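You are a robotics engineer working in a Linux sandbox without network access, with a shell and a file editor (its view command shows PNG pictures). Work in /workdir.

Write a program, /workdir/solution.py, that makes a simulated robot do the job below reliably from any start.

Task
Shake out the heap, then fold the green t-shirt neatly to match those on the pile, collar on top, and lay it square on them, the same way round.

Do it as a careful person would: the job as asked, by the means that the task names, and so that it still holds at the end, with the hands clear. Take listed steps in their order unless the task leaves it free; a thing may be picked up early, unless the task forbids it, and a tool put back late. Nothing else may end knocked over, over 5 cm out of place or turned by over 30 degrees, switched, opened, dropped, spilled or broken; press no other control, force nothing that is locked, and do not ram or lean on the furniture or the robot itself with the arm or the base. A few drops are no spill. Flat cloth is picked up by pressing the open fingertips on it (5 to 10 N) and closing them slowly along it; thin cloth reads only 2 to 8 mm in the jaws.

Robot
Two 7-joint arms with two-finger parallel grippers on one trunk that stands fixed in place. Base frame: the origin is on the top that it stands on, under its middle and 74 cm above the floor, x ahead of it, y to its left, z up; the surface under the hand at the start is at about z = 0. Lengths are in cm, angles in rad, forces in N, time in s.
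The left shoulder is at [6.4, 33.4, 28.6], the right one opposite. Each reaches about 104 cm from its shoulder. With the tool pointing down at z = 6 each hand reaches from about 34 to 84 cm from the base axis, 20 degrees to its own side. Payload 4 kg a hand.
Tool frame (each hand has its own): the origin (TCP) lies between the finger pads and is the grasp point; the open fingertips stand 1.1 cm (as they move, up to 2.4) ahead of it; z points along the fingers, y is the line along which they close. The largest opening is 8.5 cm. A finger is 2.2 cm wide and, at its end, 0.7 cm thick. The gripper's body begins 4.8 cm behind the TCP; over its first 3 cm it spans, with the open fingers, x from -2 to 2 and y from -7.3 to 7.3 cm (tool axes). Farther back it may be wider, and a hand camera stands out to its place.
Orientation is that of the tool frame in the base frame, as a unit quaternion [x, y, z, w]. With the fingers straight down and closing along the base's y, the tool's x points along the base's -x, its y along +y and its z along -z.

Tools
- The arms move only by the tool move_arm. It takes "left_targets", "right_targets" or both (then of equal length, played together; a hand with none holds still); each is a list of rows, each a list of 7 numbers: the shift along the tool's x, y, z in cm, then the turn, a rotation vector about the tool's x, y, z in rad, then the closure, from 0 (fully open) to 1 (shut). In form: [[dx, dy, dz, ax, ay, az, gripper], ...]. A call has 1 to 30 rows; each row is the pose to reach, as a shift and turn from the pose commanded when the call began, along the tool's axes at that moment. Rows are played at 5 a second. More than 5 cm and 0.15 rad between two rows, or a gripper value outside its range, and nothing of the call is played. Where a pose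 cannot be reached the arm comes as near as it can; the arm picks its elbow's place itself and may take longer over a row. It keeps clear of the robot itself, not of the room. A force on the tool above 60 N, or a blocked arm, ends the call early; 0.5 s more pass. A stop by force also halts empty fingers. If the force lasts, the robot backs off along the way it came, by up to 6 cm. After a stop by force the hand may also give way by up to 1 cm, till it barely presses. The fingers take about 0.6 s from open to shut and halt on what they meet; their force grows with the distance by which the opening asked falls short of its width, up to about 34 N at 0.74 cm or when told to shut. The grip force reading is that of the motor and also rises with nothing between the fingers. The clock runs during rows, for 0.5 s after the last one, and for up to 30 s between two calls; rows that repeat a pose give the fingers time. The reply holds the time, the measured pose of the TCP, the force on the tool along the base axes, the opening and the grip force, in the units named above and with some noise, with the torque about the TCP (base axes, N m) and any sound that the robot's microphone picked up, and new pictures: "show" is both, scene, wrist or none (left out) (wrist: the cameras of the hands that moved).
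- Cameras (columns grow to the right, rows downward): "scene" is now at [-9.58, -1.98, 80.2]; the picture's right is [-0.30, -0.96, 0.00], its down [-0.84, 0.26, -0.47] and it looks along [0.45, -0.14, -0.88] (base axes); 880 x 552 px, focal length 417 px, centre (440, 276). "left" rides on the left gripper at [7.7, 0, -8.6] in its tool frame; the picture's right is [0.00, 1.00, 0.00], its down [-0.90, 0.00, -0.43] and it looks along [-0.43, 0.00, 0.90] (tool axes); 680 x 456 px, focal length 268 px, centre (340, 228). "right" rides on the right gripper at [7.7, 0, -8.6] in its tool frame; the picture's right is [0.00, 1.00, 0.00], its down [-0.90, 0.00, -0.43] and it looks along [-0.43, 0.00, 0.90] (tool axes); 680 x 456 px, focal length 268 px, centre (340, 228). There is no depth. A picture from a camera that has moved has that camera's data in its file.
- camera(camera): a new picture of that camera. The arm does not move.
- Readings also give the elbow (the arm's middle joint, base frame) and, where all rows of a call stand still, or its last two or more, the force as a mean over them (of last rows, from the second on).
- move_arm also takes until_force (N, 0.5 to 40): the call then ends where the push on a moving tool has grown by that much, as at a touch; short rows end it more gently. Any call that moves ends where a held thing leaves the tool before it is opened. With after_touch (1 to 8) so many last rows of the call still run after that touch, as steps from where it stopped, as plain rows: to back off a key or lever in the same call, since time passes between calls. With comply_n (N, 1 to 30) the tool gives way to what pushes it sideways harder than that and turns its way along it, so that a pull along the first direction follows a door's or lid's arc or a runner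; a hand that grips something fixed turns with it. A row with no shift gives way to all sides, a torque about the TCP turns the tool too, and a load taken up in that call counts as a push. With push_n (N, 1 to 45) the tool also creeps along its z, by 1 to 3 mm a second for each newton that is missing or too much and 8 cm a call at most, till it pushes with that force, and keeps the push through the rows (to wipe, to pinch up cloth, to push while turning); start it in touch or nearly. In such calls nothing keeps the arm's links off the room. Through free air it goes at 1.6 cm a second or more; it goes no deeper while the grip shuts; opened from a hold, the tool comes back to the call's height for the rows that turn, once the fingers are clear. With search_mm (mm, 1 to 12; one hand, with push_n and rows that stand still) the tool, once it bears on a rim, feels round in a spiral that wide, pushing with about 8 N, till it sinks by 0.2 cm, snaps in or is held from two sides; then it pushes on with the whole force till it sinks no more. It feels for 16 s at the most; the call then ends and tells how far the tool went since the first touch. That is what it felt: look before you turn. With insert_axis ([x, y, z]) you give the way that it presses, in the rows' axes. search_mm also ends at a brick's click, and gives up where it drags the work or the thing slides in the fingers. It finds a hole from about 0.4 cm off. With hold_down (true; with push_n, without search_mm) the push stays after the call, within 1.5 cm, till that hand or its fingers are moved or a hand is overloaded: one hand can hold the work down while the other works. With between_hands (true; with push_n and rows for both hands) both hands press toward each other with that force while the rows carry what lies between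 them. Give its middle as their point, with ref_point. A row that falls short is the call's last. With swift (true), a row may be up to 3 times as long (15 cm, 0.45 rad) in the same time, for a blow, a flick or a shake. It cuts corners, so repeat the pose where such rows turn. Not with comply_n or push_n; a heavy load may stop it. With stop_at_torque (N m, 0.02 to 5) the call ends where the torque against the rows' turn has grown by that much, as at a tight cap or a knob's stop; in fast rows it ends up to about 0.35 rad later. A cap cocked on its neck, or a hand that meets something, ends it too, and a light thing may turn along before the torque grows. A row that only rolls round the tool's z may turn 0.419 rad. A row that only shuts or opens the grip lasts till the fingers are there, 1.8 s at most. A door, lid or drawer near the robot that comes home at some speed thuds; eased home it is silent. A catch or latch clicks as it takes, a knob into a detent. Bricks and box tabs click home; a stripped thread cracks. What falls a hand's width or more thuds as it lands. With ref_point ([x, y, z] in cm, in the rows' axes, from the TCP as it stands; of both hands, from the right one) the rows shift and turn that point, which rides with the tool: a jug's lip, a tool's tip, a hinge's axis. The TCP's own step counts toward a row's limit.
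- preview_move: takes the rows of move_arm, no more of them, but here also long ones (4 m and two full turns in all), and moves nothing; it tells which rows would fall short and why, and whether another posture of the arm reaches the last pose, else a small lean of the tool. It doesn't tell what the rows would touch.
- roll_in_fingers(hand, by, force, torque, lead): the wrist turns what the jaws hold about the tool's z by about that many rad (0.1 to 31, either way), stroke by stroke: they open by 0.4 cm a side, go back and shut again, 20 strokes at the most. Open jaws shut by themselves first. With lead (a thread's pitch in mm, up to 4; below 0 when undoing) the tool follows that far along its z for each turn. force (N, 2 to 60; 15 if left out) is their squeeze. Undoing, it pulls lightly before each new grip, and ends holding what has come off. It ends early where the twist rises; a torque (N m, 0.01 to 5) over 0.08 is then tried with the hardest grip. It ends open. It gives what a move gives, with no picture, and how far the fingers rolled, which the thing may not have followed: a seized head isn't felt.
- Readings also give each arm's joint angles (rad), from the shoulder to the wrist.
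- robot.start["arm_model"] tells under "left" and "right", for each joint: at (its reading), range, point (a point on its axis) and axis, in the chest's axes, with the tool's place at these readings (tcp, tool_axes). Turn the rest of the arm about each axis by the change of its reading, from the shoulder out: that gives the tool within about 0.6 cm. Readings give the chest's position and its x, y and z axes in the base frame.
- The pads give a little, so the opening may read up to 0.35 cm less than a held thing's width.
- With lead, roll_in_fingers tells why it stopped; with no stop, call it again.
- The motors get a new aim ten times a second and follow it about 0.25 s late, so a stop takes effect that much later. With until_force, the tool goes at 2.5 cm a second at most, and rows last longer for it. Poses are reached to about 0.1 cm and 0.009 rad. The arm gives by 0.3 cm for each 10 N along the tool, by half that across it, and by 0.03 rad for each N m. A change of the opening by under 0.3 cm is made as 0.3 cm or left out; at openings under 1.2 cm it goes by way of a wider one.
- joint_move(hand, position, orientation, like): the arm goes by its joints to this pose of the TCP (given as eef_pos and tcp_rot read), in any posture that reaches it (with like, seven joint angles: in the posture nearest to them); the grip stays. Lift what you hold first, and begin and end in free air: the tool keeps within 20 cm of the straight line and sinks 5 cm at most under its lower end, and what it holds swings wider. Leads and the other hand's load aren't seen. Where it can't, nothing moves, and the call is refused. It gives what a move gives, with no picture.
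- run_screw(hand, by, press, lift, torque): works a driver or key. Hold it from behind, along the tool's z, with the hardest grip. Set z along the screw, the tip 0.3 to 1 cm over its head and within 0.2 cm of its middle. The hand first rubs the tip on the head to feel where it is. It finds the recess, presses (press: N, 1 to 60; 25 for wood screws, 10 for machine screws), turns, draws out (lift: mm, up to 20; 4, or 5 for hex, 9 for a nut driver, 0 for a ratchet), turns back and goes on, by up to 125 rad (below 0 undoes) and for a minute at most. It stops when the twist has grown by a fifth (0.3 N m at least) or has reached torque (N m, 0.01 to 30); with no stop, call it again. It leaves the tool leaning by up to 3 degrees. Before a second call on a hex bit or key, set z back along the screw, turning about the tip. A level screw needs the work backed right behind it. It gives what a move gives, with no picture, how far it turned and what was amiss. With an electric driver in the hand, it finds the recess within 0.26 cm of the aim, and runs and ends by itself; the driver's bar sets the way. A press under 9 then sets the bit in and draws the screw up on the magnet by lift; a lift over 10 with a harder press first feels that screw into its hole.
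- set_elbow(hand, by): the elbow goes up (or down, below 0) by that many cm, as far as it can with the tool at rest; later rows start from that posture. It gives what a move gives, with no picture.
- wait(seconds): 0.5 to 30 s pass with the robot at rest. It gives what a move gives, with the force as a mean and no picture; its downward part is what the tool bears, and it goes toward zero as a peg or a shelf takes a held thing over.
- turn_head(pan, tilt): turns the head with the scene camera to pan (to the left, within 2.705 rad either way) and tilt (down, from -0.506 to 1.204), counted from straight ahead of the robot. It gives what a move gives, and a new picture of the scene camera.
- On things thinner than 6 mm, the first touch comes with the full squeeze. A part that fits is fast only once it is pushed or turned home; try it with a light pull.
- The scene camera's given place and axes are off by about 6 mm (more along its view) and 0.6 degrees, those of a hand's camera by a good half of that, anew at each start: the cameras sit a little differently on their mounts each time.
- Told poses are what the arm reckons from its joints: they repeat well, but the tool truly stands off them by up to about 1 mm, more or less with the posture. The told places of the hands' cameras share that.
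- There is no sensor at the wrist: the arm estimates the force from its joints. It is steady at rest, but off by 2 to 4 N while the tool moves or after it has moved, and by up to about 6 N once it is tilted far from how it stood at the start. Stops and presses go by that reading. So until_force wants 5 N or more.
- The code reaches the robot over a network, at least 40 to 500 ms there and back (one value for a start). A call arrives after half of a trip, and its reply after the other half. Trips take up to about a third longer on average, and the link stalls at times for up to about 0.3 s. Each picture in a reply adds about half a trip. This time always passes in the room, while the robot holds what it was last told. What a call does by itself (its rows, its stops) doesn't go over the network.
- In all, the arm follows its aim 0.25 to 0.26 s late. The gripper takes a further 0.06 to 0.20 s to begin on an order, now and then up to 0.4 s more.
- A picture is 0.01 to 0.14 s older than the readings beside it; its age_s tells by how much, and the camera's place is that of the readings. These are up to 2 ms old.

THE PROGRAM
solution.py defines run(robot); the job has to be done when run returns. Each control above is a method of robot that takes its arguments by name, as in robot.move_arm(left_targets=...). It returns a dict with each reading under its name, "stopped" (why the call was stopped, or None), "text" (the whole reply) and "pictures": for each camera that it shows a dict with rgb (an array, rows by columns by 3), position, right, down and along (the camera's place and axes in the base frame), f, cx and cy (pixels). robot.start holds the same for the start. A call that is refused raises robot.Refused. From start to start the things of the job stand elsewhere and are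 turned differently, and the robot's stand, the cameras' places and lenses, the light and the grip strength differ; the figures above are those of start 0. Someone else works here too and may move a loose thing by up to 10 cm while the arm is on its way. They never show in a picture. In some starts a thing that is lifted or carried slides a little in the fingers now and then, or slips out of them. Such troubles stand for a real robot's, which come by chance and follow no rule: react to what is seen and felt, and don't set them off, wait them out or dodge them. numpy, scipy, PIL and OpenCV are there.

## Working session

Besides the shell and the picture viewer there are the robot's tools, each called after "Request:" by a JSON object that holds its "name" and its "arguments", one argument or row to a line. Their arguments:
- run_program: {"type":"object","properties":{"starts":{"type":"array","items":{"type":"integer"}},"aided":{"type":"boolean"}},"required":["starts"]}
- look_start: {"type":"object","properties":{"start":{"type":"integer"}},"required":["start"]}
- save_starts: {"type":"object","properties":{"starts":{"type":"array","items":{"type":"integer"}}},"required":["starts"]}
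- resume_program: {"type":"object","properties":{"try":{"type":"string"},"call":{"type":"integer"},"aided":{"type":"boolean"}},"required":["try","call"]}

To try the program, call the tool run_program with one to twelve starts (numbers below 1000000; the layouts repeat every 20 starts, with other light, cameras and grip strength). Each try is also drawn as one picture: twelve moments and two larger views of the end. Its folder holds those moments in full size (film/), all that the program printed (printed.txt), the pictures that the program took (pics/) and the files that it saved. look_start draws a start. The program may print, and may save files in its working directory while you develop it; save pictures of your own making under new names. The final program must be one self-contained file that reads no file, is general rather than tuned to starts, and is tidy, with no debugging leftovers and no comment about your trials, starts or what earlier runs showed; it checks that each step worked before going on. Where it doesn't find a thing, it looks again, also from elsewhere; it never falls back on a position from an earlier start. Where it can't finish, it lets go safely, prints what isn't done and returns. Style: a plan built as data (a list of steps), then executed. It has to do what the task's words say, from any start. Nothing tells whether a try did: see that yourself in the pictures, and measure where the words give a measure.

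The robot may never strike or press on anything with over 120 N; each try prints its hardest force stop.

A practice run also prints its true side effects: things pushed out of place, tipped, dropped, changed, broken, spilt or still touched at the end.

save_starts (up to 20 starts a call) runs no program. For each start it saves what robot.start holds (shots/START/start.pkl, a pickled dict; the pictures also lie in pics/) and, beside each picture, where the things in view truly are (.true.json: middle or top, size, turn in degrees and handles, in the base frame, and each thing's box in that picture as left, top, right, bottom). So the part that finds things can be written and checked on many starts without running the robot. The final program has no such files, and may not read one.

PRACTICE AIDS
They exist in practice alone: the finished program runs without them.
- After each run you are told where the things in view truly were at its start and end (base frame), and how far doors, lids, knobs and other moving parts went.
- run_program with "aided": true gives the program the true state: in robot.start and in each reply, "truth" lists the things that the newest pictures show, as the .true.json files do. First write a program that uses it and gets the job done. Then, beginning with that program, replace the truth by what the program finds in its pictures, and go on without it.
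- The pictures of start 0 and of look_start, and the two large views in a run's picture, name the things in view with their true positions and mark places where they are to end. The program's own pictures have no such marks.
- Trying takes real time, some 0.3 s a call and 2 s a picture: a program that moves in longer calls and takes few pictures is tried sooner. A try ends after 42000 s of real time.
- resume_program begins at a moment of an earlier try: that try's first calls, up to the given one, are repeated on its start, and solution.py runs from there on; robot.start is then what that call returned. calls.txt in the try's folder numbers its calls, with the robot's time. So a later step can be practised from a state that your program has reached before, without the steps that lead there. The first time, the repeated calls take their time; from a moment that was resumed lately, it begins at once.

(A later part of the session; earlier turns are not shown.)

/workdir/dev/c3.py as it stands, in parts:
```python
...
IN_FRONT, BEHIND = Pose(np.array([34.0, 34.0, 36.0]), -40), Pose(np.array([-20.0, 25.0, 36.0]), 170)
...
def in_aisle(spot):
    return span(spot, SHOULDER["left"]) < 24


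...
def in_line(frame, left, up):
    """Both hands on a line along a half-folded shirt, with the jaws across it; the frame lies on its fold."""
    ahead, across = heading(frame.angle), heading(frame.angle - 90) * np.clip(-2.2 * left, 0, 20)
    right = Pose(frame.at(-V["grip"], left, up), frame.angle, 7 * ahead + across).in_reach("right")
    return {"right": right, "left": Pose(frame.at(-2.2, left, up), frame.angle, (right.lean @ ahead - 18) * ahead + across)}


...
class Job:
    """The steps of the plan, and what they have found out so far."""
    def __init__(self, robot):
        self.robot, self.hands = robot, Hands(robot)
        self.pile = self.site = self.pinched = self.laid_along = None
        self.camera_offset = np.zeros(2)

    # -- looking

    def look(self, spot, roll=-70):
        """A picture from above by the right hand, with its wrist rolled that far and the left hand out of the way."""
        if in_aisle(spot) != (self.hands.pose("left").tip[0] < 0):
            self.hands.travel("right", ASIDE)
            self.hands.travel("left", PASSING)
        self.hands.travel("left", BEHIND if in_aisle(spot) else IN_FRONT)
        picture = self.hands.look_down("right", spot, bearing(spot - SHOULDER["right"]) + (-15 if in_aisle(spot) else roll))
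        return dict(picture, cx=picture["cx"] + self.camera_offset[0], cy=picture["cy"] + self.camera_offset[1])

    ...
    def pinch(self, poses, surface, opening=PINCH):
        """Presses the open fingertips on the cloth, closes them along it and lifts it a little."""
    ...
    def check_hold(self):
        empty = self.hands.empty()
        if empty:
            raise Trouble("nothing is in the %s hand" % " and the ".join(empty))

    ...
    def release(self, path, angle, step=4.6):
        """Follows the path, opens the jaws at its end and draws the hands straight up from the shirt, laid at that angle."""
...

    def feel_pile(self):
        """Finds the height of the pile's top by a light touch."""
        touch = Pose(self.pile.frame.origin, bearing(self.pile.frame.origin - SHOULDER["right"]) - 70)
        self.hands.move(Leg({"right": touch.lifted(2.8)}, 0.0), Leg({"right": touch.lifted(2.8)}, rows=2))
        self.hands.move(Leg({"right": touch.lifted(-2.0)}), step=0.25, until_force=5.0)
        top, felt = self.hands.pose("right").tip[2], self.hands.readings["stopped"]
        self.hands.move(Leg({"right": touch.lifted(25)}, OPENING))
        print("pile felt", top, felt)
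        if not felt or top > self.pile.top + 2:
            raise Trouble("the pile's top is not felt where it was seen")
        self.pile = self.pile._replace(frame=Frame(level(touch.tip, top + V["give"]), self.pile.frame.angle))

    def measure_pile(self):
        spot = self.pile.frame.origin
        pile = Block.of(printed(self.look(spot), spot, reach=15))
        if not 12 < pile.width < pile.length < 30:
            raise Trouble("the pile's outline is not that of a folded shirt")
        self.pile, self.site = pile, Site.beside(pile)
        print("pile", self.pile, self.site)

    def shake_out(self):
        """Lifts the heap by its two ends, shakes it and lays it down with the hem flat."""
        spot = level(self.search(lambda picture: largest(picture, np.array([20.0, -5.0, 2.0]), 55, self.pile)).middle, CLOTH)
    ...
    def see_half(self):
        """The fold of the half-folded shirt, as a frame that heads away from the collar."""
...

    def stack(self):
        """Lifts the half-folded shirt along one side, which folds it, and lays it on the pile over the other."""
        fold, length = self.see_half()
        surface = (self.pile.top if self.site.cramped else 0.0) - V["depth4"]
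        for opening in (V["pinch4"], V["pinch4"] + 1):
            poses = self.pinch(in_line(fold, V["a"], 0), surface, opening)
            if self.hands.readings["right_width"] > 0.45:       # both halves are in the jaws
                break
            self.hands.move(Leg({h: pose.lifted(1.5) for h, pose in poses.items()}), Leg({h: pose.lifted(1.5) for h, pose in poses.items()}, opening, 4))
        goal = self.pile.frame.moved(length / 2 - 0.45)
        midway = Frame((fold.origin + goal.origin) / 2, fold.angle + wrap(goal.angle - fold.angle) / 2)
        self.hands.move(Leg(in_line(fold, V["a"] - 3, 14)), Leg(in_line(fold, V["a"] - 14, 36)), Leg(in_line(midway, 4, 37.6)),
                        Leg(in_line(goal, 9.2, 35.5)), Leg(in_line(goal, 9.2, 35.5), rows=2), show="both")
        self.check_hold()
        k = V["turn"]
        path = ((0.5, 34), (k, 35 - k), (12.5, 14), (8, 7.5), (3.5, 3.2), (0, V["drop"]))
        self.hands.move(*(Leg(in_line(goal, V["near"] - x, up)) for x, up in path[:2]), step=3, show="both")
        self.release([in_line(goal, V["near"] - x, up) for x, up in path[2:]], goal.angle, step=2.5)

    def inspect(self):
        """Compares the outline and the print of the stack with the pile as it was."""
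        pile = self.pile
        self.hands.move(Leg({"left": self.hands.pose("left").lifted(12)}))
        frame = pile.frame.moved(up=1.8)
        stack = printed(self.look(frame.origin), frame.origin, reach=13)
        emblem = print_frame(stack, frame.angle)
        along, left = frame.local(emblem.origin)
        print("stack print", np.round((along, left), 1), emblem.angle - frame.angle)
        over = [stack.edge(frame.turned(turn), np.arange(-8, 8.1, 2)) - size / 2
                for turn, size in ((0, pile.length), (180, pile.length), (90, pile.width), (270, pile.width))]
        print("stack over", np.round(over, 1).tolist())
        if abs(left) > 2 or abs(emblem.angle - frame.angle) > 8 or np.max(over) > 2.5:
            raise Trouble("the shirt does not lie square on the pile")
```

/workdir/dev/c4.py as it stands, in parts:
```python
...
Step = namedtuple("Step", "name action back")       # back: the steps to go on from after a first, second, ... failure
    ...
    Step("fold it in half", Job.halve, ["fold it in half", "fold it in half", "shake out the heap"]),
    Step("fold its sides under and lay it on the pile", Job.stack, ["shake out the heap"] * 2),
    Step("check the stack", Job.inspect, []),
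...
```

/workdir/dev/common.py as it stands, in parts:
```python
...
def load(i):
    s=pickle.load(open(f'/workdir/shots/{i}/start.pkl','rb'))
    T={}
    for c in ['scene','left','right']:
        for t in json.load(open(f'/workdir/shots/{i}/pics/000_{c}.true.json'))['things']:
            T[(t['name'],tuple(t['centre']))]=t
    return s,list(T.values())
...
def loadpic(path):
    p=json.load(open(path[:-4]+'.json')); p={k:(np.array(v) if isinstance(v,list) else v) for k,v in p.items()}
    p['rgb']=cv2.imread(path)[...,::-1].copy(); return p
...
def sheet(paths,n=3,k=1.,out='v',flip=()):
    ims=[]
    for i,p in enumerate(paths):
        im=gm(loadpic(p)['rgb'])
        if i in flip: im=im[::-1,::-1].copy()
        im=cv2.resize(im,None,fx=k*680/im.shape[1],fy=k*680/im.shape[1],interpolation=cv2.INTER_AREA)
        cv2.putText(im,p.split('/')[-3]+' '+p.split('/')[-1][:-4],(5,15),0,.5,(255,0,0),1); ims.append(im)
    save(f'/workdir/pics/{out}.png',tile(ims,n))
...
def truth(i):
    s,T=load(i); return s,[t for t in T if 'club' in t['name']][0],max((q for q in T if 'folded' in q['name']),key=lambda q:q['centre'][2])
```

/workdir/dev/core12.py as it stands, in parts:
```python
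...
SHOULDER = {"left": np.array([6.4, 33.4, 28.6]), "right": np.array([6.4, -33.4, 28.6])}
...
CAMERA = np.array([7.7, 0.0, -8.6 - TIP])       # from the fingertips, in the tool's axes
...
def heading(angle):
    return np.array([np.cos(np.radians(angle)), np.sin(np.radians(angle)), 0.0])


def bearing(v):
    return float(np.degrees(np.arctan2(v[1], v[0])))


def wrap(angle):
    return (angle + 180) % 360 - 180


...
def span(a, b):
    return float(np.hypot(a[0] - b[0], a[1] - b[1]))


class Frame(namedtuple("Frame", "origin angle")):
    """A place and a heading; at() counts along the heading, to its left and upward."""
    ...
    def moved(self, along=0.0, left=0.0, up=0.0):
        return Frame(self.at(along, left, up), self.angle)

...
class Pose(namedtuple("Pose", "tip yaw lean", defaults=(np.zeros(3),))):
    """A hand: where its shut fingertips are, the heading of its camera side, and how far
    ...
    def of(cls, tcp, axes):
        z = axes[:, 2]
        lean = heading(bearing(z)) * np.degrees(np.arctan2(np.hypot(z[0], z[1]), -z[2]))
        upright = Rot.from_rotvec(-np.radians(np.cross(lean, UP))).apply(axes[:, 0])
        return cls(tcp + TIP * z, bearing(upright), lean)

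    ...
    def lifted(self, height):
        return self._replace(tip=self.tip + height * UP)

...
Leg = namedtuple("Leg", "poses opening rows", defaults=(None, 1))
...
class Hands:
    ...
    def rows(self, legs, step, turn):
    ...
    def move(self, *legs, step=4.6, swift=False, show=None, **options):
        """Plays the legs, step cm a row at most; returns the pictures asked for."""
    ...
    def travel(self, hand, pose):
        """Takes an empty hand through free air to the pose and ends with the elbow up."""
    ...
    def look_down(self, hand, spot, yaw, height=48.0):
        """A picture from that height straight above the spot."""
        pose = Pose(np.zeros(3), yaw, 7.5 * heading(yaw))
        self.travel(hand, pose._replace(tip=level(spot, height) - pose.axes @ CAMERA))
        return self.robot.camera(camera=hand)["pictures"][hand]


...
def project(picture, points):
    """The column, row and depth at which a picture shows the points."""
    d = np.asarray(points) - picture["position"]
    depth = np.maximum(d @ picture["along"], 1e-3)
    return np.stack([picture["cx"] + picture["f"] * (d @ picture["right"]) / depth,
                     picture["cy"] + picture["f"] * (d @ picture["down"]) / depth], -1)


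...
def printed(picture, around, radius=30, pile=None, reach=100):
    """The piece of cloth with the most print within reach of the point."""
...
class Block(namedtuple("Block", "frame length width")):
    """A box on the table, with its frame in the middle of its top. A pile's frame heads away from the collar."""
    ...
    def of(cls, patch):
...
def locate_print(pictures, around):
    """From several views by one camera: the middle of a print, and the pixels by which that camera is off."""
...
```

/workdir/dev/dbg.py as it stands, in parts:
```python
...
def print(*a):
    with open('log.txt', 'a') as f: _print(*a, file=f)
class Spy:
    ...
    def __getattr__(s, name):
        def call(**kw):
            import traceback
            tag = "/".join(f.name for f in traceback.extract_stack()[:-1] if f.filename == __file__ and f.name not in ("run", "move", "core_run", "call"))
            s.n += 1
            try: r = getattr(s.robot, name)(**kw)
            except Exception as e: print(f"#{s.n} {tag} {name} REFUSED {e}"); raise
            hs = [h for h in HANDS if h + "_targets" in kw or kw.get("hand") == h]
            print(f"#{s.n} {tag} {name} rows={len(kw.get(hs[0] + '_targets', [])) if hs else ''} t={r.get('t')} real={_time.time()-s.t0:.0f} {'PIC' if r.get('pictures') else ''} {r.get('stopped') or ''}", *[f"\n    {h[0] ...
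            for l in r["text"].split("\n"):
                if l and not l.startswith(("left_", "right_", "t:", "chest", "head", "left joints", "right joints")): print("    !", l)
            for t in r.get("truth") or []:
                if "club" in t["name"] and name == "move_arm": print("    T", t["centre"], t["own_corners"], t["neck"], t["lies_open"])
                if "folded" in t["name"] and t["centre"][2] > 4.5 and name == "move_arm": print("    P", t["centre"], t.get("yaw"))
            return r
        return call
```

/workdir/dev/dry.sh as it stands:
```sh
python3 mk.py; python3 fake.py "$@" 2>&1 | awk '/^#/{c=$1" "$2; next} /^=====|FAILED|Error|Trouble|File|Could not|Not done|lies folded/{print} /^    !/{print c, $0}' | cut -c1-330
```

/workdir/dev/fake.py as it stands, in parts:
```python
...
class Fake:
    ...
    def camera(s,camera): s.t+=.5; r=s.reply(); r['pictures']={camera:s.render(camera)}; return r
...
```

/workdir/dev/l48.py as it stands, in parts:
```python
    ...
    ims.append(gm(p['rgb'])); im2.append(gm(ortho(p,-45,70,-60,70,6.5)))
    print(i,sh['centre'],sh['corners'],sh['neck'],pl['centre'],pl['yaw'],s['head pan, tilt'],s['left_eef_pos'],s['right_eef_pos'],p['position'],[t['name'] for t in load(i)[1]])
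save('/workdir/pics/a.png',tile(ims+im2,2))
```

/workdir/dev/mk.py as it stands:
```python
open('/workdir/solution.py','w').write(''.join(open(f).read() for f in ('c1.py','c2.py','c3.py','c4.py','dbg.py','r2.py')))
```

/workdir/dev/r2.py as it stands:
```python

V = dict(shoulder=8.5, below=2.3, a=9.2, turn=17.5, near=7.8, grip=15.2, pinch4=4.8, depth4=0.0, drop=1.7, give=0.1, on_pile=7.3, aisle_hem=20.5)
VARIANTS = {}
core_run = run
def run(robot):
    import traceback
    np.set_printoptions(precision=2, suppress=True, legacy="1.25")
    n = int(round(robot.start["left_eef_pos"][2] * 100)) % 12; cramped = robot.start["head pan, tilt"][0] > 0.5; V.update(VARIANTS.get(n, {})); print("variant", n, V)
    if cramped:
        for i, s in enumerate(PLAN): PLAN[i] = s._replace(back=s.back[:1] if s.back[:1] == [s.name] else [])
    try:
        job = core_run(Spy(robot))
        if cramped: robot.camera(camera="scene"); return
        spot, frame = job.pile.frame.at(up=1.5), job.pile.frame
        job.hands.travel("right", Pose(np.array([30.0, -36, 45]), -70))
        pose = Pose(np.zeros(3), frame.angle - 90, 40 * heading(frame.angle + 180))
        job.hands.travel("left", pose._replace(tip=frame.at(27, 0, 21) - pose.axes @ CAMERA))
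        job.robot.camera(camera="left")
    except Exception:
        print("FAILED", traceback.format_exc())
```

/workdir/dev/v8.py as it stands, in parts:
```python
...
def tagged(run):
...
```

View /workdir/pics/a.png

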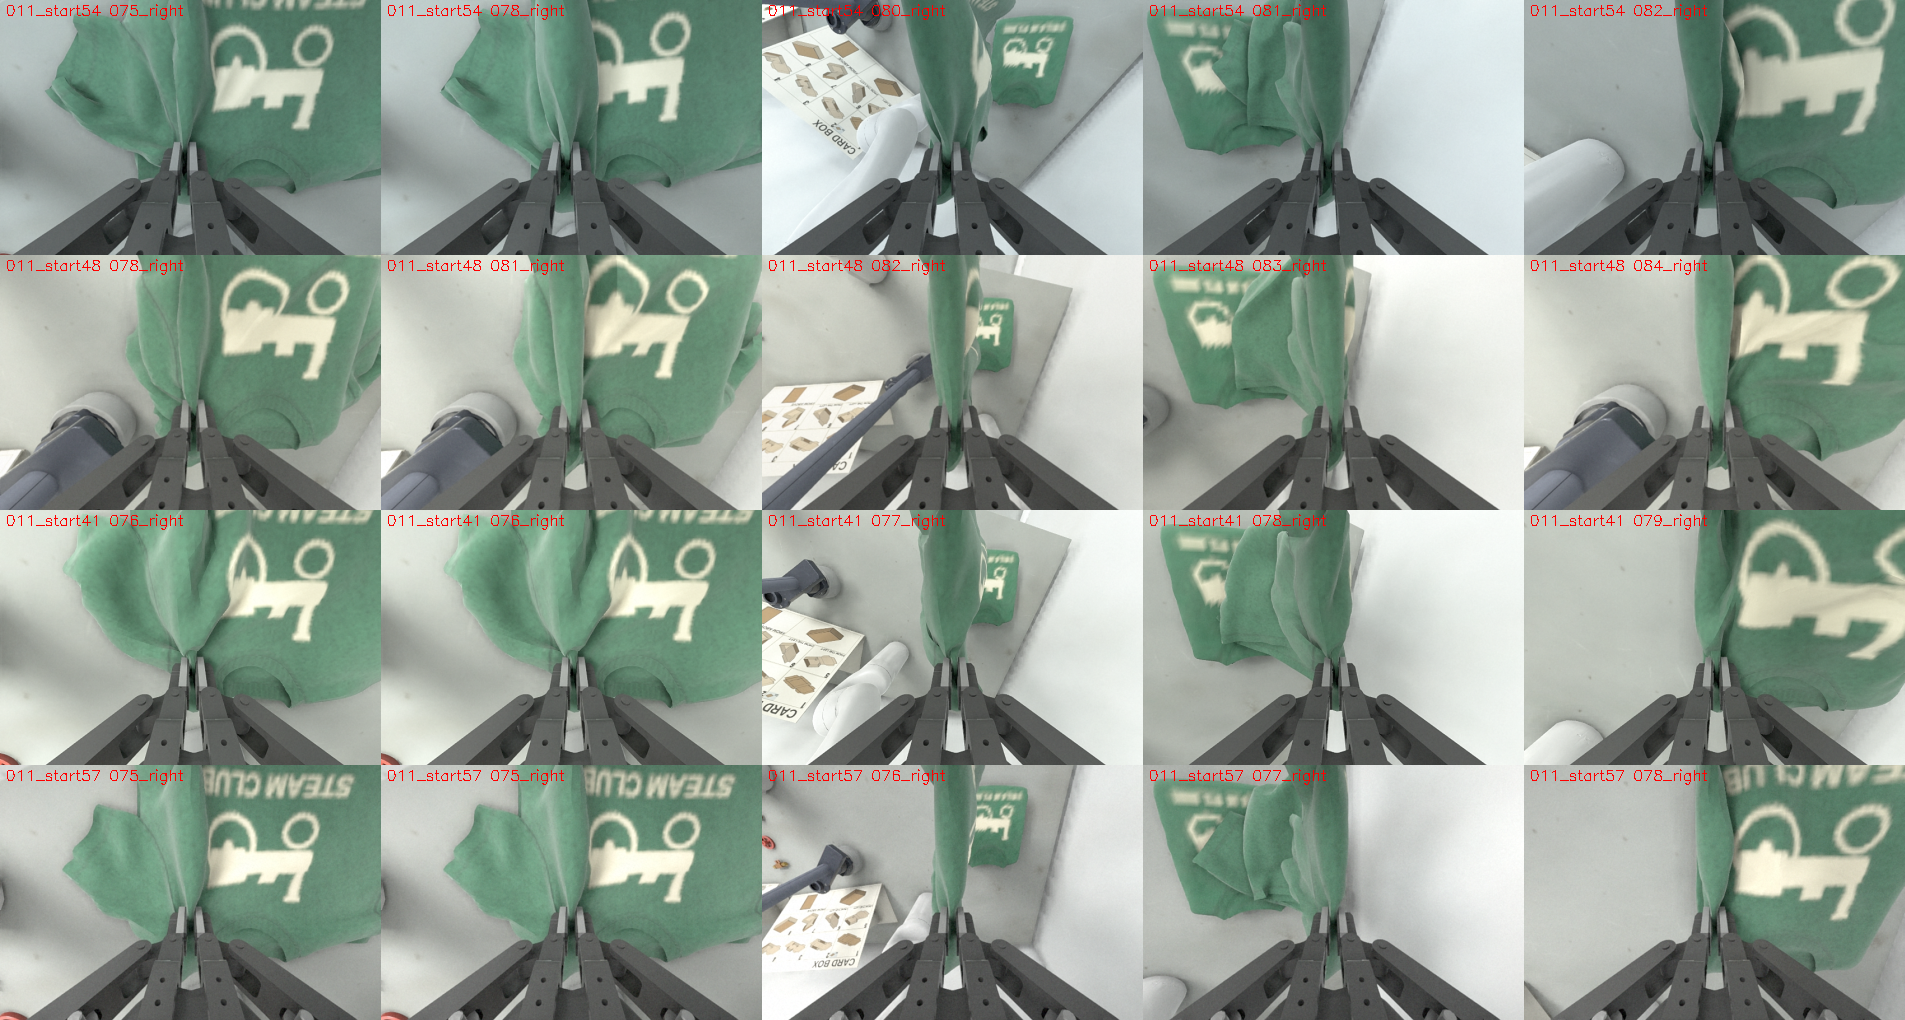

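```bash
cd /workdir/dev; cp c3.py c3_011.py; cp c1.py c1_011.py; cp c2.py c2_011.py; grep -B30 "do not agree" ../runs/011_start53/log.txt | cut -c1-170 | head -40; python3 - <<'E'
from fin import *
import core12 as C
for s in (44,48,52,57,58,53,54,56,40,41,43,47):
    r=f'011_start{s}'; T=[g['right'] for t,g in tagged(r) if t.startswith('find_pile/look') and 'right' in g]
    c=np.array(truth(s%20)[2]['centre'])+[0,0,1]
    P=[loadpic(p) for p in T[:3]]
    seen=[C.project(p,C.printed(p,c).emblem.mean(0)) for p in P]
    from scipy.optimize import least_squares
    fit=least_squares(lambda x:np.concatenate([C.project(p,x[:3])+x[3:]-q for p,q in zip(P,seen)]),np.r_[c,0,0])
    print(s,fit.x.round(1),fit.fun.round(1),[round(len(C.printed(p,c).emblem)*.04) for p in P])
    if s==53: sheet(T[:6],3,.8,'a')
E
```

```text
variant 1 {'shoulder': 8.5, 'below': 2.3, 'a': 9.2, 'turn': 17.5, 'near': 7.8, 'grip': 15.2, 'pinch4': 4.8, 'depth4': 0.0, 'drop': 1.7, 'give': 0.1, 'on_pile': 7.3, 'aisl
#1 find_pile/search turn_head rows= t=1.4 real=4 PIC 
#2 find_pile/look/travel joint_move rows=0 t=7.5 real=16   
    l p=[33.97, 34.0, 38.44] F=[-2.0, -1.2, 1.4] w=8.53 g=0.1 q=[-0.03, -0.08, 0.02, 1.69, -0.0, 1.53, 0.74]
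#3 find_pile/look/look_down/travel joint_move rows=0 t=16.4 real=33   
    r p=[34.86, -8.3, 38.52] F=[-2.2, 2.1, -0.5] w=8.53 g=0.0 q=[0.73, 0.14, -0.09, 1.46, 0.14, 1.52, -1.49]
#4 find_pile/look/look_down camera rows= t=None real=36 PIC 
    ! taken
#5 find_pile/look/look_down/travel joint_move rows=0 t=21.8 real=46   
    r p=[46.73, -19.53, 38.47] F=[0.4, 1.4, -0.7] w=8.53 g=0.1 q=[0.36, 0.37, 0.0, 1.16, 0.05, 1.73, -2.71]
#6 find_pile/look/look_down camera rows= t=None real=49 PIC 
    ! taken
#7 find_pile/look/look_down/travel joint_move rows=0 t=27.1 real=57   
    r p=[38.44, -18.74, 38.48] F=[0.4, 0.8, 0.0] w=8.53 g=0.1 q=[0.45, 0.09, -0.09, 1.53, 0.14, 1.52, -1.51]
#8 find_pile/look/look_down camera rows= t=None real=59 PIC 
    ! taken
Could not find the pile: the views of the pile do not agree.
44 [18.8 -6.2  5.9 -3.6  0.5] [ 0.  0.  0.  0. -0. -0.] [64, 64, 65]
48 [24.6  0.4  5.4  1.4  2.5] [ 0.1  0.3  0.   0.  -0.1 -0.4] [64, 65, 64]
52 [ 43.5 -25.    5.4   0.3   0.9] [ 0.  0.  0.  0. -0. -0.] [61, 63, 64]
57 [ 44.2 -28.5   4.4  -1.6   1.3] [-1.1 -0.8 -0.4  0.   1.5  0.8] [55, 62, 61]
58 [ 42.5 -26.5   6.2   0.6   1.6] [-0.2 -0.2 -0.1 -0.   0.3  0.2] [64, 65, 65]
53 [ 41.6 -31.5 -13.   -1.4  -5.8] [ 3.1  2.6  1.  -0.  -4.1 -2.6] [14, 66, 65]
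54 [ 37.5 -30.    5.9  -4.4  -1.6] [-0. -0. -0.  0.  0.  0.] [63, 65, 65]
56 [ 42.8 -23.4   5.5   0.1  -0.4] [ 0.  0.  0.  0. -0. -0.] [60, 62, 62]
40 [ 44.9 -32.6   5.1   1.7   0.1] [-1.4 -0.8 -0.4  0.   1.8  0.7] [58, 65, 64]
41 [ 47.4 -24.8   5.8   1.3   0.8] [ 0.3  0.2  0.1  0.  -0.3 -0.2] [61, 63, 61]
43 [ 35.5 -28.9   5.6  -1.1  -1.9] [-0. -0. -0. -0.  0.  0.] [64, 64, 65]
47 [ 47.8 -28.8   4.9  -2.9   1. ] [ 0.  0.  0.  0. -0. -0.] [61, 61, 61]
```

View /workdir/pics/a.png

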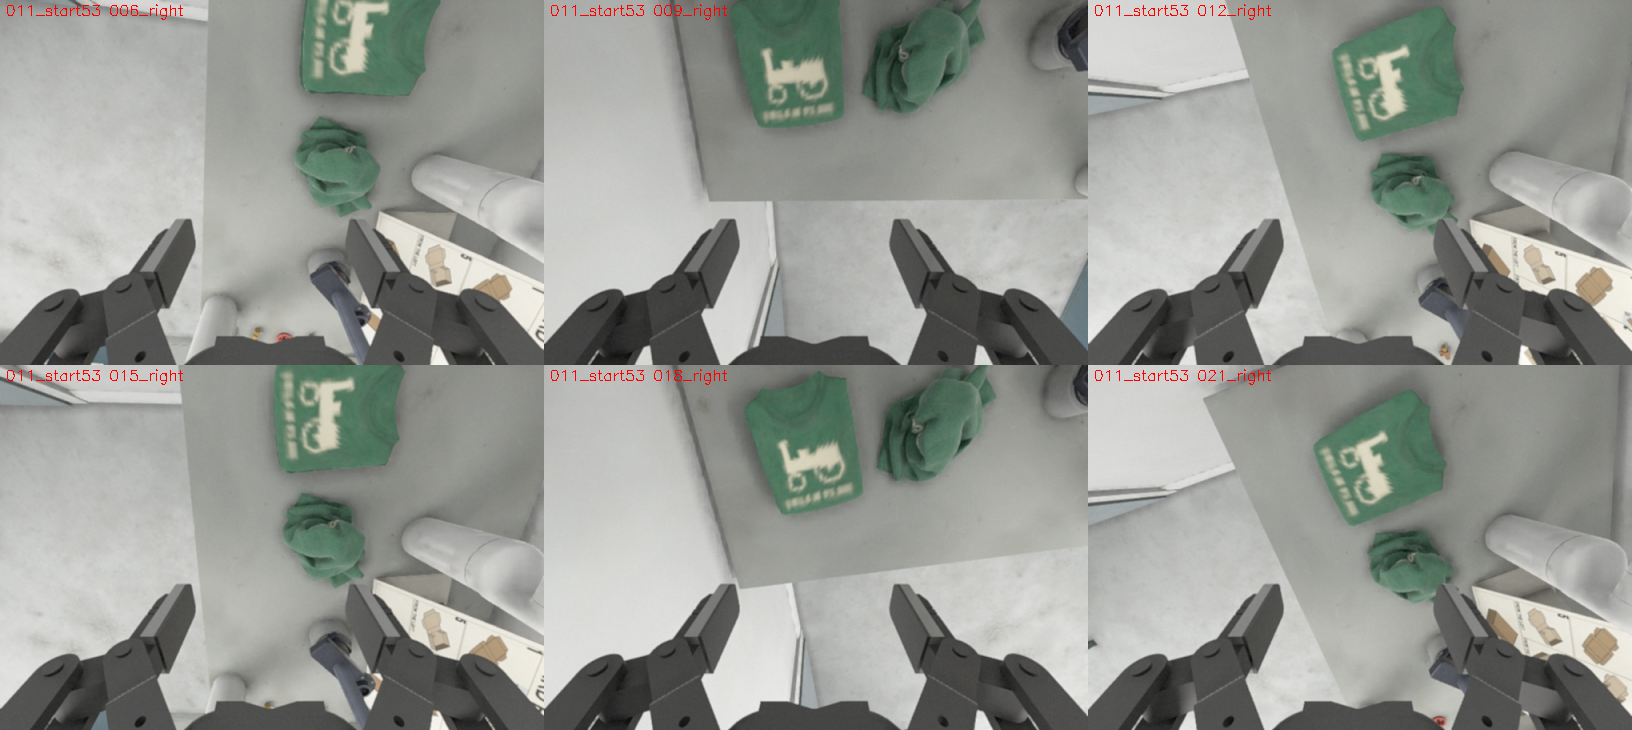

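```bash
cd /workdir/dev; python3 - <<'E'
s=open('c3.py').read()
old=s[s.index("        self.camera_offset = np.zeros(2)\n        pictures = ["):s.index("    def feel_pile")]
new='''        self.camera_offset = np.zeros(2)
        spot = printed(self.look(spot), spot).emblem.mean(axis=0)
        aside = 12 * heading(bearing(spot - SHOULDER["right"]) + 35)
        pictures = [self.look(spot + aside), self.look(spot, -150), self.look(spot)]
        spot, self.camera_offset = locate_print(pictures, spot)
        print("pile seen", spot, self.camera_offset)
        self.pile = Block.of(printed(self.corrected(pictures[-1]), spot, reach=13))

'''
s=s.replace(old,new)
s=s.replace('''        picture = self.hands.look_down("right", spot, bearing(spot - SHOULDER["right"]) + (-15 if in_aisle(spot) else roll))
        return dict(picture''','''        yaw = bearing(spot - SHOULDER["right"]) + (-15 if in_aisle(spot) else roll)
        return self.corrected(self.hands.look_down("right", spot, yaw))

    def corrected(self, picture):
        return dict(picture''')
old=s[s.index("    def measure_pile"):s.index("        if not 12 < pile.width")]
new='''    def measure_pile(self):
        """Measures the pile from straight above, and follows it if it has been moved."""
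        pile = self.pile
        for _ in range(3):
            spot = pile.frame.origin
            picture = self.look(spot)
            pile = Block.of(printed(picture, printed(picture, spot, reach=13).emblem.mean(axis=0), reach=11))
            if span(pile.frame.origin, spot) < 3:
                break
'''
s=s.replace(old,new)
old=s[s.index("    def stack"):s.index("    def inspect")]
new='''    def stack(self):
        """Lifts the half-folded shirt along one side, which folds it, and lays it on the pile over the other."""
        fold, length = self.see_half()
        surface = self.pile.top if self.site.cramped else 0.0
        poses, across = self.pinch(in_line(fold, V["a"], 0), surface, 4.8), V["turn"]
        if self.hands.readings["right_width"] < V["again"]:     # too thin for both halves: a second pinch takes in more
            low = {h: pose.lifted(1.5) for h, pose in poses.items()}
            self.hands.move(Leg(low), Leg(low, 4.8, 4))
            self.pinch(in_line(fold, V["a"], 0), surface, 5.8)
            across -= V["bite"]
        goal = self.pile.frame.moved(length / 2 - 0.45)
        midway = Frame((fold.origin + goal.origin) / 2, fold.angle + wrap(goal.angle - fold.angle) / 2)
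        self.hands.move(Leg(in_line(fold, V["a"] - 3, 14)), Leg(in_line(fold, V["a"] - 14, 36)), Leg(in_line(midway, 4, 37.6)),
                        Leg(in_line(goal, 8.8, 35.5)), Leg(in_line(goal, 8.8, 35.5), rows=2), show="both")
        self.check_hold()
        path = ((17, 16.5 + across), (0, across), (0.29 * across, 0.8 * across), (0.54 * across, 0.43 * across),
                (0.8 * across, 3.2), (across, 1.7))
        path = [in_line(goal, V["far"] + left, up) for left, up in path]
        self.hands.move(*map(Leg, path[:2]), step=3, show="both")
        self.release(path[2:], goal.angle, step=2.5)

'''
s=s.replace(old,new)
open('c3.py','w').write(s)
s=open('c4.py').read()
s=s.replace('''    Step("fold its sides under and lay it on the pile", Job.stack, ["shake out the heap"] * 2),''','''    Step("fold it onto the pile", Job.stack, ["fold it onto the pile", "shake out the heap"] * 2),''')
open('c4.py','w').write(s)

from common import *
key={i:round(load(i)[0]['left_eef_pos'][2]+load(i)[0]['left_eef_pos'][0],2) for i in range(20)}
assert len(set(key.values()))==20
s=open('dbg.py').read()
s=s.replace('''            s.n += 1
''','''            s.n += 1
            if s.__dict__.get("t", 0) > V["limit"] and "pinch" in tag and name == "joint_move": raise SystemError("time")
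            F = V.get("fault")
            if F and F[0] == tag and name == "move_arm" and F[1] + "_targets" in kw and kw[F[1] + "_targets"][-1][6] > .99 and F[3] > 0:
                V["fault"] = F[:3] + (F[3] - 1,); rows = kw[F[1] + "_targets"]; print("FAULT", F)
                if F[2] == "miss":
                    for row in rows[:-1]: row[2] = min(row[2], rows[-1][2] + 0.5)
                else:
                    k = len(rows) // 2 if tag == "stack" else 0
                    for row in rows[k:k + 4]: row[6] = 0.65
''')
s=s.replace('''            hs = [h''','''            s.t = r.get("t") or s.__dict__.get("t", 0)
            hs = [h''').replace(''' and name == "move_arm": print("    T"''',''': print("    T"''').replace('''if l and not l.startswith(("left_",''','''if l and not l.startswith(("taken", "stopped in row", "left_",''')
open('dbg.py','w').write(s)
open('r2.py','w').write('''
V = dict(shoulder=8.5, below=2.3, a=9.2, turn=17.5, far=-10.1, grip=15.2, again=0.47, bite=1.5, give=0.1, on_pile=7.3, aisle_hem=20.5, limit=420, pat=True)
KEY = %r
VARIANTS = {0: dict(again=9), 1: dict(again=9), 2: dict(again=9), 8: dict(again=9), 4: {},
            3: dict(fault=("shake_out/pinch", "left", "miss", 1), again=9), 5: dict(fault=("spread/pinch", "right", "miss", 1)),
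            6: dict(fault=("halve/pinch", "left", "miss", 1)), 7: dict(fault=("stack/pinch", "right", "miss", 2)),
            9: dict(fault=("stack", "left", "slip", 1)), 10: dict(fault=("halve/shake", "right", "slip", 1), limit=330), 11: dict(fault=("shake_out/shake", "right", "slip", 1), limit=300)}
core_run = run
def side(job):
    frame = job.pile.frame
    job.hands.travel("right", Pose(np.array([30.0, -36, 45]), -70))
    pose = Pose(np.zeros(3), frame.angle - 90, 40 * heading(frame.angle + 180))
    job.hands.travel("left", pose._replace(tip=frame.at(27, 0, 21) - pose.axes @ CAMERA))
    job.robot.camera(camera="left")
def pat(job):
    frame = job.pile.frame
    job.hands.travel("left", IN_FRONT)
    def at(along, left, up): return {"right": Pose(frame.at(along, left, up), frame.angle - 90)}
    job.hands.travel("right", at(0, -6.5, 15)["right"])
    job.hands.move(Leg(at(0, -6.5, 8), 4.0))
    for along, left in ((6.5, -6.3), (0, -6.3), (-6.5, -6.3)):
        job.hands.move(Leg(at(along, left, 5.5)), Leg(at(along, left, 2)), Leg(at(along, left, 0.3)), Leg(at(along, left, 0.3), rows=3), step=2, show="wrist")
        job.hands.move(Leg(at(along, left, 5.5)), step=2)
    job.hands.move(Leg(at(along, left, 20)))
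def run(robot):
    import traceback
    np.set_printoptions(precision=2, suppress=True, legacy="1.25")
    p = robot.start["left_eef_pos"]; n = {v: k for k, v in KEY.items()}.get(round(p[0] + p[2], 2)); V.update(VARIANTS.get(n, {})); print("variant", n, V)
    try:
        job = core_run(Spy(robot))
        if job.site.cramped or abs(wrap(job.laid_along - job.pile.frame.angle)) > 0.01: job.robot.camera(camera="scene"); return
        side(job)
        if V["pat"]:
            pat(job)
            try: job.inspect()
            except Trouble as e: print(e)
            side(job)
    except Exception:
        print("FAILED", traceback.format_exc())
''' % key)
E
sh dry.sh 0 1 2 4 8 12 13 14 15 16 17 18 19
```

```text
===== 0
FAILED Traceback (most recent call last):
  File "/workdir/solution.py", line 862, in run
  File "/workdir/solution.py", line 814, in run
  File "/workdir/solution.py", line 760, in stack
KeyError: 'again'
===== 1
#2 find_pile/look/travel     ! gap -0.9 rightlink-endwall
FAILED Traceback (most recent call last):
  File "/workdir/solution.py", line 862, in run
  File "/workdir/solution.py", line 814, in run
  File "/workdir/solution.py", line 760, in stack
KeyError: 'again'
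===== 2
FAILED Traceback (most recent call last):
  File "/workdir/solution.py", line 862, in run
  File "/workdir/solution.py", line 814, in run
  File "/workdir/solution.py", line 760, in stack
KeyError: 'again'
===== 4
#50 halve     ! row 15/19 gap 1.2 Lcam-Rcam
#53 halve/release     ! row 3/26 gap 1.6 rightwrist-endwall
FAILED Traceback (most recent call last):
  File "/workdir/solution.py", line 862, in run
  File "/workdir/solution.py", line 814, in run
  File "/workdir/solution.py", line 760, in stack
KeyError: 'again'
===== 8
#50 halve     ! row 14/18 gap 1.6 Lcam-Rcam
FAILED Traceback (most recent call last):
  File "/workdir/solution.py", line 862, in run
  File "/workdir/solution.py", line 814, in run
  File "/workdir/solution.py", line 760, in stack
KeyError: 'again'
===== 12
FAILED Traceback (most recent call last):
  File "/workdir/solution.py", line 862, in run
  File "/workdir/solution.py", line 814, in run
  File "/workdir/solution.py", line 760, in stack
KeyError: 'again'
===== 13
FAILED Traceback (most recent call last):
  File "/workdir/solution.py", line 862, in run
  File "/workdir/solution.py", line 814, in run
  File "/workdir/solution.py", line 760, in stack
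KeyError: 'again'
===== 14
FAILED Traceback (most recent call last):
  File "/workdir/solution.py", line 862, in run
  File "/workdir/solution.py", line 814, in run
  File "/workdir/solution.py", line 760, in stack
KeyError: 'again'
===== 15
FAILED Traceback (most recent call last):
  File "/workdir/solution.py", line 862, in run
  File "/workdir/solution.py", line 814, in run
  File "/workdir/solution.py", line 760, in stack
KeyError: 'again'
===== 16
#2 find_pile/look/travel     ! gap -0.6 rightlink-endwall
FAILED Traceback (most recent call last):
  File "/workdir/solution.py", line 862, in run
  File "/workdir/solution.py", line 814, in run
  File "/workdir/solution.py", line 760, in stack
KeyError: 'again'
===== 17
FAILED Traceback (most recent call last):
  File "/workdir/solution.py", line 862, in run
  File "/workdir/solution.py", line 814, in run
  File "/workdir/solution.py", line 760, in stack
KeyError: 'again'
===== 18
FAILED Traceback (most recent call last):
  File "/workdir/solution.py", line 862, in run
  File "/workdir/solution.py", line 814, in run
  File "/workdir/solution.py", line 760, in stack
KeyError: 'again'
===== 19
FAILED Traceback (most recent call last):
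  File "/workdir/solution.py", line 862, in run
  File "/workdir/solution.py", line 814, in run
  File "/workdir/solution.py", line 760, in stack
KeyError: 'again'Traceback (most recent call last):
  File "<stdin>", line 62, in <module>
AssertionError
```

```bash
cd /workdir/dev; python3 - <<'E'
from common import *
for i in range(20): s=load(i)[0]; print(i,s['left_eef_pos'],s['right_eef_pos'])
key={i:round(load(i)[0]['left_eef_pos'][2]+3*load(i)[0]['left_eef_pos'][0]+7*load(i)[0]['right_eef_pos'][1],2) for i in range(20)}
assert len(set(key.values()))==20
s=open('dbg.py').read()
s=s.replace('''            s.n += 1
''','''            s.n += 1
            if s.__dict__.get("t", 0) > V["limit"] and tag == "shake_out/pinch/travel": raise SystemError("time")
            F = V.get("fault")
            if F and F[0] == tag and name == "move_arm" and F[1] + "_targets" in kw and kw[F[1] + "_targets"][-1][6] > .99 and F[3] > 0:
                V["fault"] = F[:3] + (F[3] - 1,); rows = kw[F[1] + "_targets"]; print("FAULT", F)
                if F[2] == "miss":
                    for row in rows[:-1]: row[2] = min(row[2], rows[-1][2] + 0.5)
                else:
                    k = len(rows) // 2 if tag == "stack" else 0
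                    for row in rows[k:k + 4]: row[6] = 0.65
''')
s=s.replace('''            hs = [h''','''            s.t = r.get("t") or s.__dict__.get("t", 0)
            hs = [h''').replace(''' and name == "move_arm": print("    T"''',''': print("    T"''').replace('''if l and not l.startswith(("left_",''','''if l and not l.startswith(("taken", "stopped in row", "left_",''')
open('dbg.py','w').write(s)
open('r2.py','w').write('''
V = dict(shoulder=8.5, below=2.3, a=9.2, turn=17.5, far=-10.1, grip=15.2, again=0.47, bite=1.5, give=0.1, on_pile=7.3, aisle_hem=20.5, limit=330, pat=True)
KEY = %r
VARIANTS = {0: dict(again=9), 1: dict(again=9), 2: dict(again=9), 8: dict(again=9), 4: {},
            3: dict(fault=("shake_out/pinch", "left", "miss", 1), again=9), 5: dict(fault=("spread/pinch", "right", "miss", 1)),
            6: dict(fault=("halve/pinch", "left", "miss", 1)), 7: dict(fault=("stack/pinch", "right", "miss", 2)),
            9: dict(fault=("stack", "left", "slip", 1)), 10: dict(fault=("halve/shake", "right", "slip", 1)), 11: dict(fault=("shake_out/shake", "right", "slip", 1), limit=280)}
core_run = run
def side(job):
    frame = job.pile.frame
    job.hands.travel("right", Pose(np.array([30.0, -36, 45]), -70))
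    pose = Pose(np.zeros(3), frame.angle - 90, 40 * heading(frame.angle + 180))
    job.hands.travel("left", pose._replace(tip=frame.at(27, 0, 21) - pose.axes @ CAMERA))
    job.robot.camera(camera="left")
def pat(job):
    frame = job.pile.frame
    job.hands.travel("left", IN_FRONT)
    def at(along, left, up): return {"right": Pose(frame.at(along, left, up), frame.angle - 90)}
    job.hands.travel("right", at(0, -6.5, 15)["right"])
    job.hands.move(Leg(at(0, -6.5, 8), 4.0))
    for along, left in ((6.5, -6.3), (0, -6.3), (-6.5, -6.3)):
        job.hands.move(Leg(at(along, left, 5.5)), Leg(at(along, left, 2)), Leg(at(along, left, 0.3)), Leg(at(along, left, 0.3), rows=3), step=2, show="wrist")
        job.hands.move(Leg(at(along, left, 5.5)), step=2)
    job.hands.move(Leg(at(along, left, 20)))
def run(robot):
    import traceback
    np.set_printoptions(precision=2, suppress=True, legacy="1.25")
    p = robot.start["left_eef_pos"]; n = {v: k for k, v in KEY.items()}.get(round(3 * p[0] + p[2] + 7 * robot.start["right_eef_pos"][1], 2)); V.update(VARIANTS.get(n, {})); print("variant", n, V)
    try:
        job = core_run(Spy(robot))
        if job.site.cramped or abs(wrap(job.laid_along - job.pile.frame.angle)) > 0.01: job.robot.camera(camera="scene"); return
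        side(job)
        if V["pat"]:
            pat(job)
            try: job.inspect()
            except Trouble as e: print(e)
            side(job)
    except Exception:
        print("FAILED", traceback.format_exc())
''' % key)
E
sh dry.sh 0 1 2 3 4 8 13 16; python3 fake.py 3 9 | grep -A3 "variant\|FAULT" | cut -c1-200
```

```text
0 [45.68, -5.34, 37.49] [38.3, -45.85, 32.18]
1 [45.78, -4.23, 37.46] [41.6, -52.21, 27.96]
2 [45.96, -1.82, 36.58] [42.78, -40.67, 31.94]
3 [46.0, -0.39, 35.95] [34.51, -47.45, 30.45]
4 [46.38, 58.44, 31.11] [37.11, 6.32, 33.63]
5 [45.94, 1.42, 37.52] [45.42, -43.22, 35.93]
6 [45.47, -6.62, 37.42] [37.05, -50.59, 36.73]
7 [54.23, -3.18, 29.68] [43.33, -45.31, 34.76]
8 [41.01, 63.1, 31.76] [37.05, 6.66, 30.31]
9 [45.76, -4.32, 37.48] [40.62, -47.73, 36.29]
10 [45.62, -5.83, 37.45] [33.64, -31.37, 36.98]
11 [54.37, 0.97, 30.88] [39.78, -50.84, 33.44]
12 [53.93, -6.62, 29.79] [43.84, -44.56, 35.24]
13 [54.31, -0.86, 30.12] [42.65, -45.96, 28.87]
14 [54.36, 0.63, 29.37] [36.01, -49.63, 27.61]
15 [45.79, -4.68, 37.42] [36.4, -45.42, 36.92]
16 [45.79, -3.5, 37.4] [40.47, -52.96, 32.73]
17 [45.98, 0.49, 37.42] [35.33, -48.52, 28.51]
18 [45.5, -6.67, 37.45] [41.88, -46.65, 34.56]
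19 [45.58, 6.14, 37.49] [46.44, -28.27, 31.47]
===== 0
The shirt lies folded on the pile.
#75 pat/travel     ! gap -0.5 rightcam-endwall
#76 pat     ! row 1/2 gap -0.5 rightcam-endwall
#77 pat     ! row 6/10 gap -1.0 rightcam-endwall
#78 pat     ! row 0/3 gap -1.0 rightcam-endwall
#79 pat     ! row 0/10 gap -0.8 rightcam-endwall
#80 pat     ! row 2/3 gap -0.3 rightcam-endwall
#81 pat     ! row 0/10 gap -0.2 rightcam-endwall
#82 pat     ! row 0/3 gap 0.3 rightcam-endwall
#83 pat     ! row 0/4 gap 0.4 rightcam-endwall
#84 inspect     ! row 0/3 gap 0.4 rightcam-endwall
#85 inspect/look/travel     ! gap 0.4 rightcam-endwall
===== 1
#2 find_pile/look/travel     ! gap -0.9 rightlink-endwall
The shirt lies folded on the pile.
#81 pat     ! row 6/10 gap 0.7 rightcam-endwall
#82 pat     ! row 0/3 gap 0.7 rightcam-endwall
#83 pat     ! row 0/4 gap 0.7 rightcam-endwall
#84 inspect     ! row 0/3 gap 0.7 rightcam-endwall
#85 inspect/look/travel     ! gap 0.7 rightcam-endwall
===== 2
#63 stack     ! row 12/18 gap 1.8 Lwrist-Rcam
#66 stack/release     ! row 6/7 gap 1.8 Lwrist-Rcam
#67 inspect     ! row 0/3 gap 1.7 Lwrist-Rcam
The shirt lies folded on the pile.
#77 pat     ! row 6/10 gap 1.0 rightcam-endwall
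#78 pat     ! row 0/3 gap 1.0 rightcam-endwall
#79 pat     ! row 0/10 gap 1.7 rightcam-endwall
===== 3
#63 stack     ! row 14/20 gap 1.3 Lwrist-Rcam
#64 stack     ! row 6/10 gap 1.8 rightupper-backwall
The shirt lies folded on the pile.
===== 4
#50 halve     ! row 15/19 gap 1.2 Lcam-Rcam
#53 halve/release     ! row 3/26 gap 1.6 rightwrist-endwall
#62 stack     ! row 8/16 gap 1.6 Lwrist-Rcam
#63 stack     ! row 8/9 gap 1.8 Lwrist-Rcam
#64 stack/release     ! row 0/12 gap 1.9 Lwrist-Rcam
#65 stack/release     ! row 6/7 gap 1.7 Lwrist-Rcam
#66 inspect     ! row 0/3 gap 1.7 Lwrist-Rcam
The shirt lies folded on the pile.
===== 8
#50 halve     ! row 14/18 gap 1.6 Lcam-Rcam
The shirt lies folded on the pile.
===== 13
#61 stack     ! row 12/18 gap 1.9 Lwrist-Rcam
#64 stack/release     ! row 6/7 gap 2.0 Lwrist-Rcam
The shirt lies folded on the pile.
===== 16
#2 find_pile/look/travel     ! gap -0.6 rightlink-endwall
#64 stack/release     ! row 6/7 gap 2.0 Lwrist-Rcam
#65 inspect     ! row 0/3 gap 1.9 Lwrist-Rcam
The shirt lies folded on the pile.
variant 3 {'shoulder': 8.5, 'below': 2.3, 'a': 9.2, 'turn': 17.5, 'far': -10.1, 'grip': 15.2, 'again': 9, 'bite': 1.5, 'give': 0.1, 'on_pile': 7.3, 'aisle_hem': 20.5, 'limit': 330, 'pat': True, 'fault
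#1 find_pile/search turn_head rows= t=2.0 real=0 PIC 
#2 find_pile/look/travel joint_move rows=0 t=5.0 real=0 PIC  
    l p=[34.0, 34.0, 38.4] F=[0.0, 0.0, 0.0] w=8.5 g=0.0 q=[-0.04, -0.08, 0.0, 1.69, 0.0, 1.53, 0.74]
--
FAULT ('shake_out/pinch', 'left', 'miss', 1)
#22 shake_out/pinch move_arm rows=10 t=42.6 real=1 PIC  
    l p=[16.43, -1.1, 5.43] F=[0.0, 0.0, 0.0] w=0.5 g=0.0 q=[1.41, 0.51, 0.07, 2.24, 0.23, 0.3, -1.03] 
    r p=[34.14, -13.52, 5.43] F=[0.0, 0.0, 0.0] w=0.5 g=0.1 q=[0.47, 0.57, -0.04, 2.11, -0.17, 0.56, -0.77]
--
variant 9 {'shoulder': 8.5, 'below': 2.3, 'a': 9.2, 'turn': 17.5, 'far': -10.1, 'grip': 15.2, 'again': 0.47, 'bite': 1.5, 'give': 0.1, 'on_pile': 7.3, 'aisle_hem': 20.5, 'limit': 330, 'pat': True, 'fa
#1 find_pile/search turn_head rows= t=2.0 real=0 PIC 
#2 find_pile/look/travel joint_move rows=0 t=5.0 real=0 PIC  
    l p=[34.0, 34.0, 38.4] F=[0.0, 0.0, 0.0] w=8.5 g=0.1 q=[-0.04, -0.08, 0.0, 1.69, 0.0, 1.53, 0.74]
--
FAULT ('stack', 'left', 'slip', 1)
#61 stack move_arm rows=18 t=142.2 real=3 PIC  
    l p=[42.54, -12.08, 43.9] F=[0.0, 0.0, 0.0] w=0.5 g=0.1 q=[0.75, 0.55, 0.03, 0.74, -0.3, 1.68, -1.68] 
    r p=[34.19, -23.11, 44.01] F=[0.0, 0.0, 0.0] w=0.5 g=0.0 q=[0.98, -0.09, 0.64, 1.5, -0.01, 1.67, 0.55]
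```

```bash
cd /workdir/dev; sed -i 's/Pose(frame.at(along, left, up), frame.angle - 90)}/Pose(frame.at(along, left, up), frame.angle + 90)}/' r2.py; sh dry.sh 0 1 2 3 5 6 7 9 | grep -v "Lwrist-Rcam"
```

```text
===== 0
The shirt lies folded on the pile.
===== 1
#2 find_pile/look/travel     ! gap -0.9 rightlink-endwall
The shirt lies folded on the pile.
===== 2
The shirt lies folded on the pile.
===== 3
#64 stack     ! row 6/10 gap 1.8 rightupper-backwall
The shirt lies folded on the pile.
===== 5
The shirt lies folded on the pile.
===== 6
#65 inspect     ! row 2/3 gap 1.4 Lfing-Rcam
The shirt lies folded on the pile.
===== 7
#62 stack     ! row 8/9 gap 0.6 rightlink-endwall
#63 stack/release     ! row 0/12 gap 1.8 rightlink-endwall
The shirt lies folded on the pile.
===== 9
The shirt lies folded on the pile.
```

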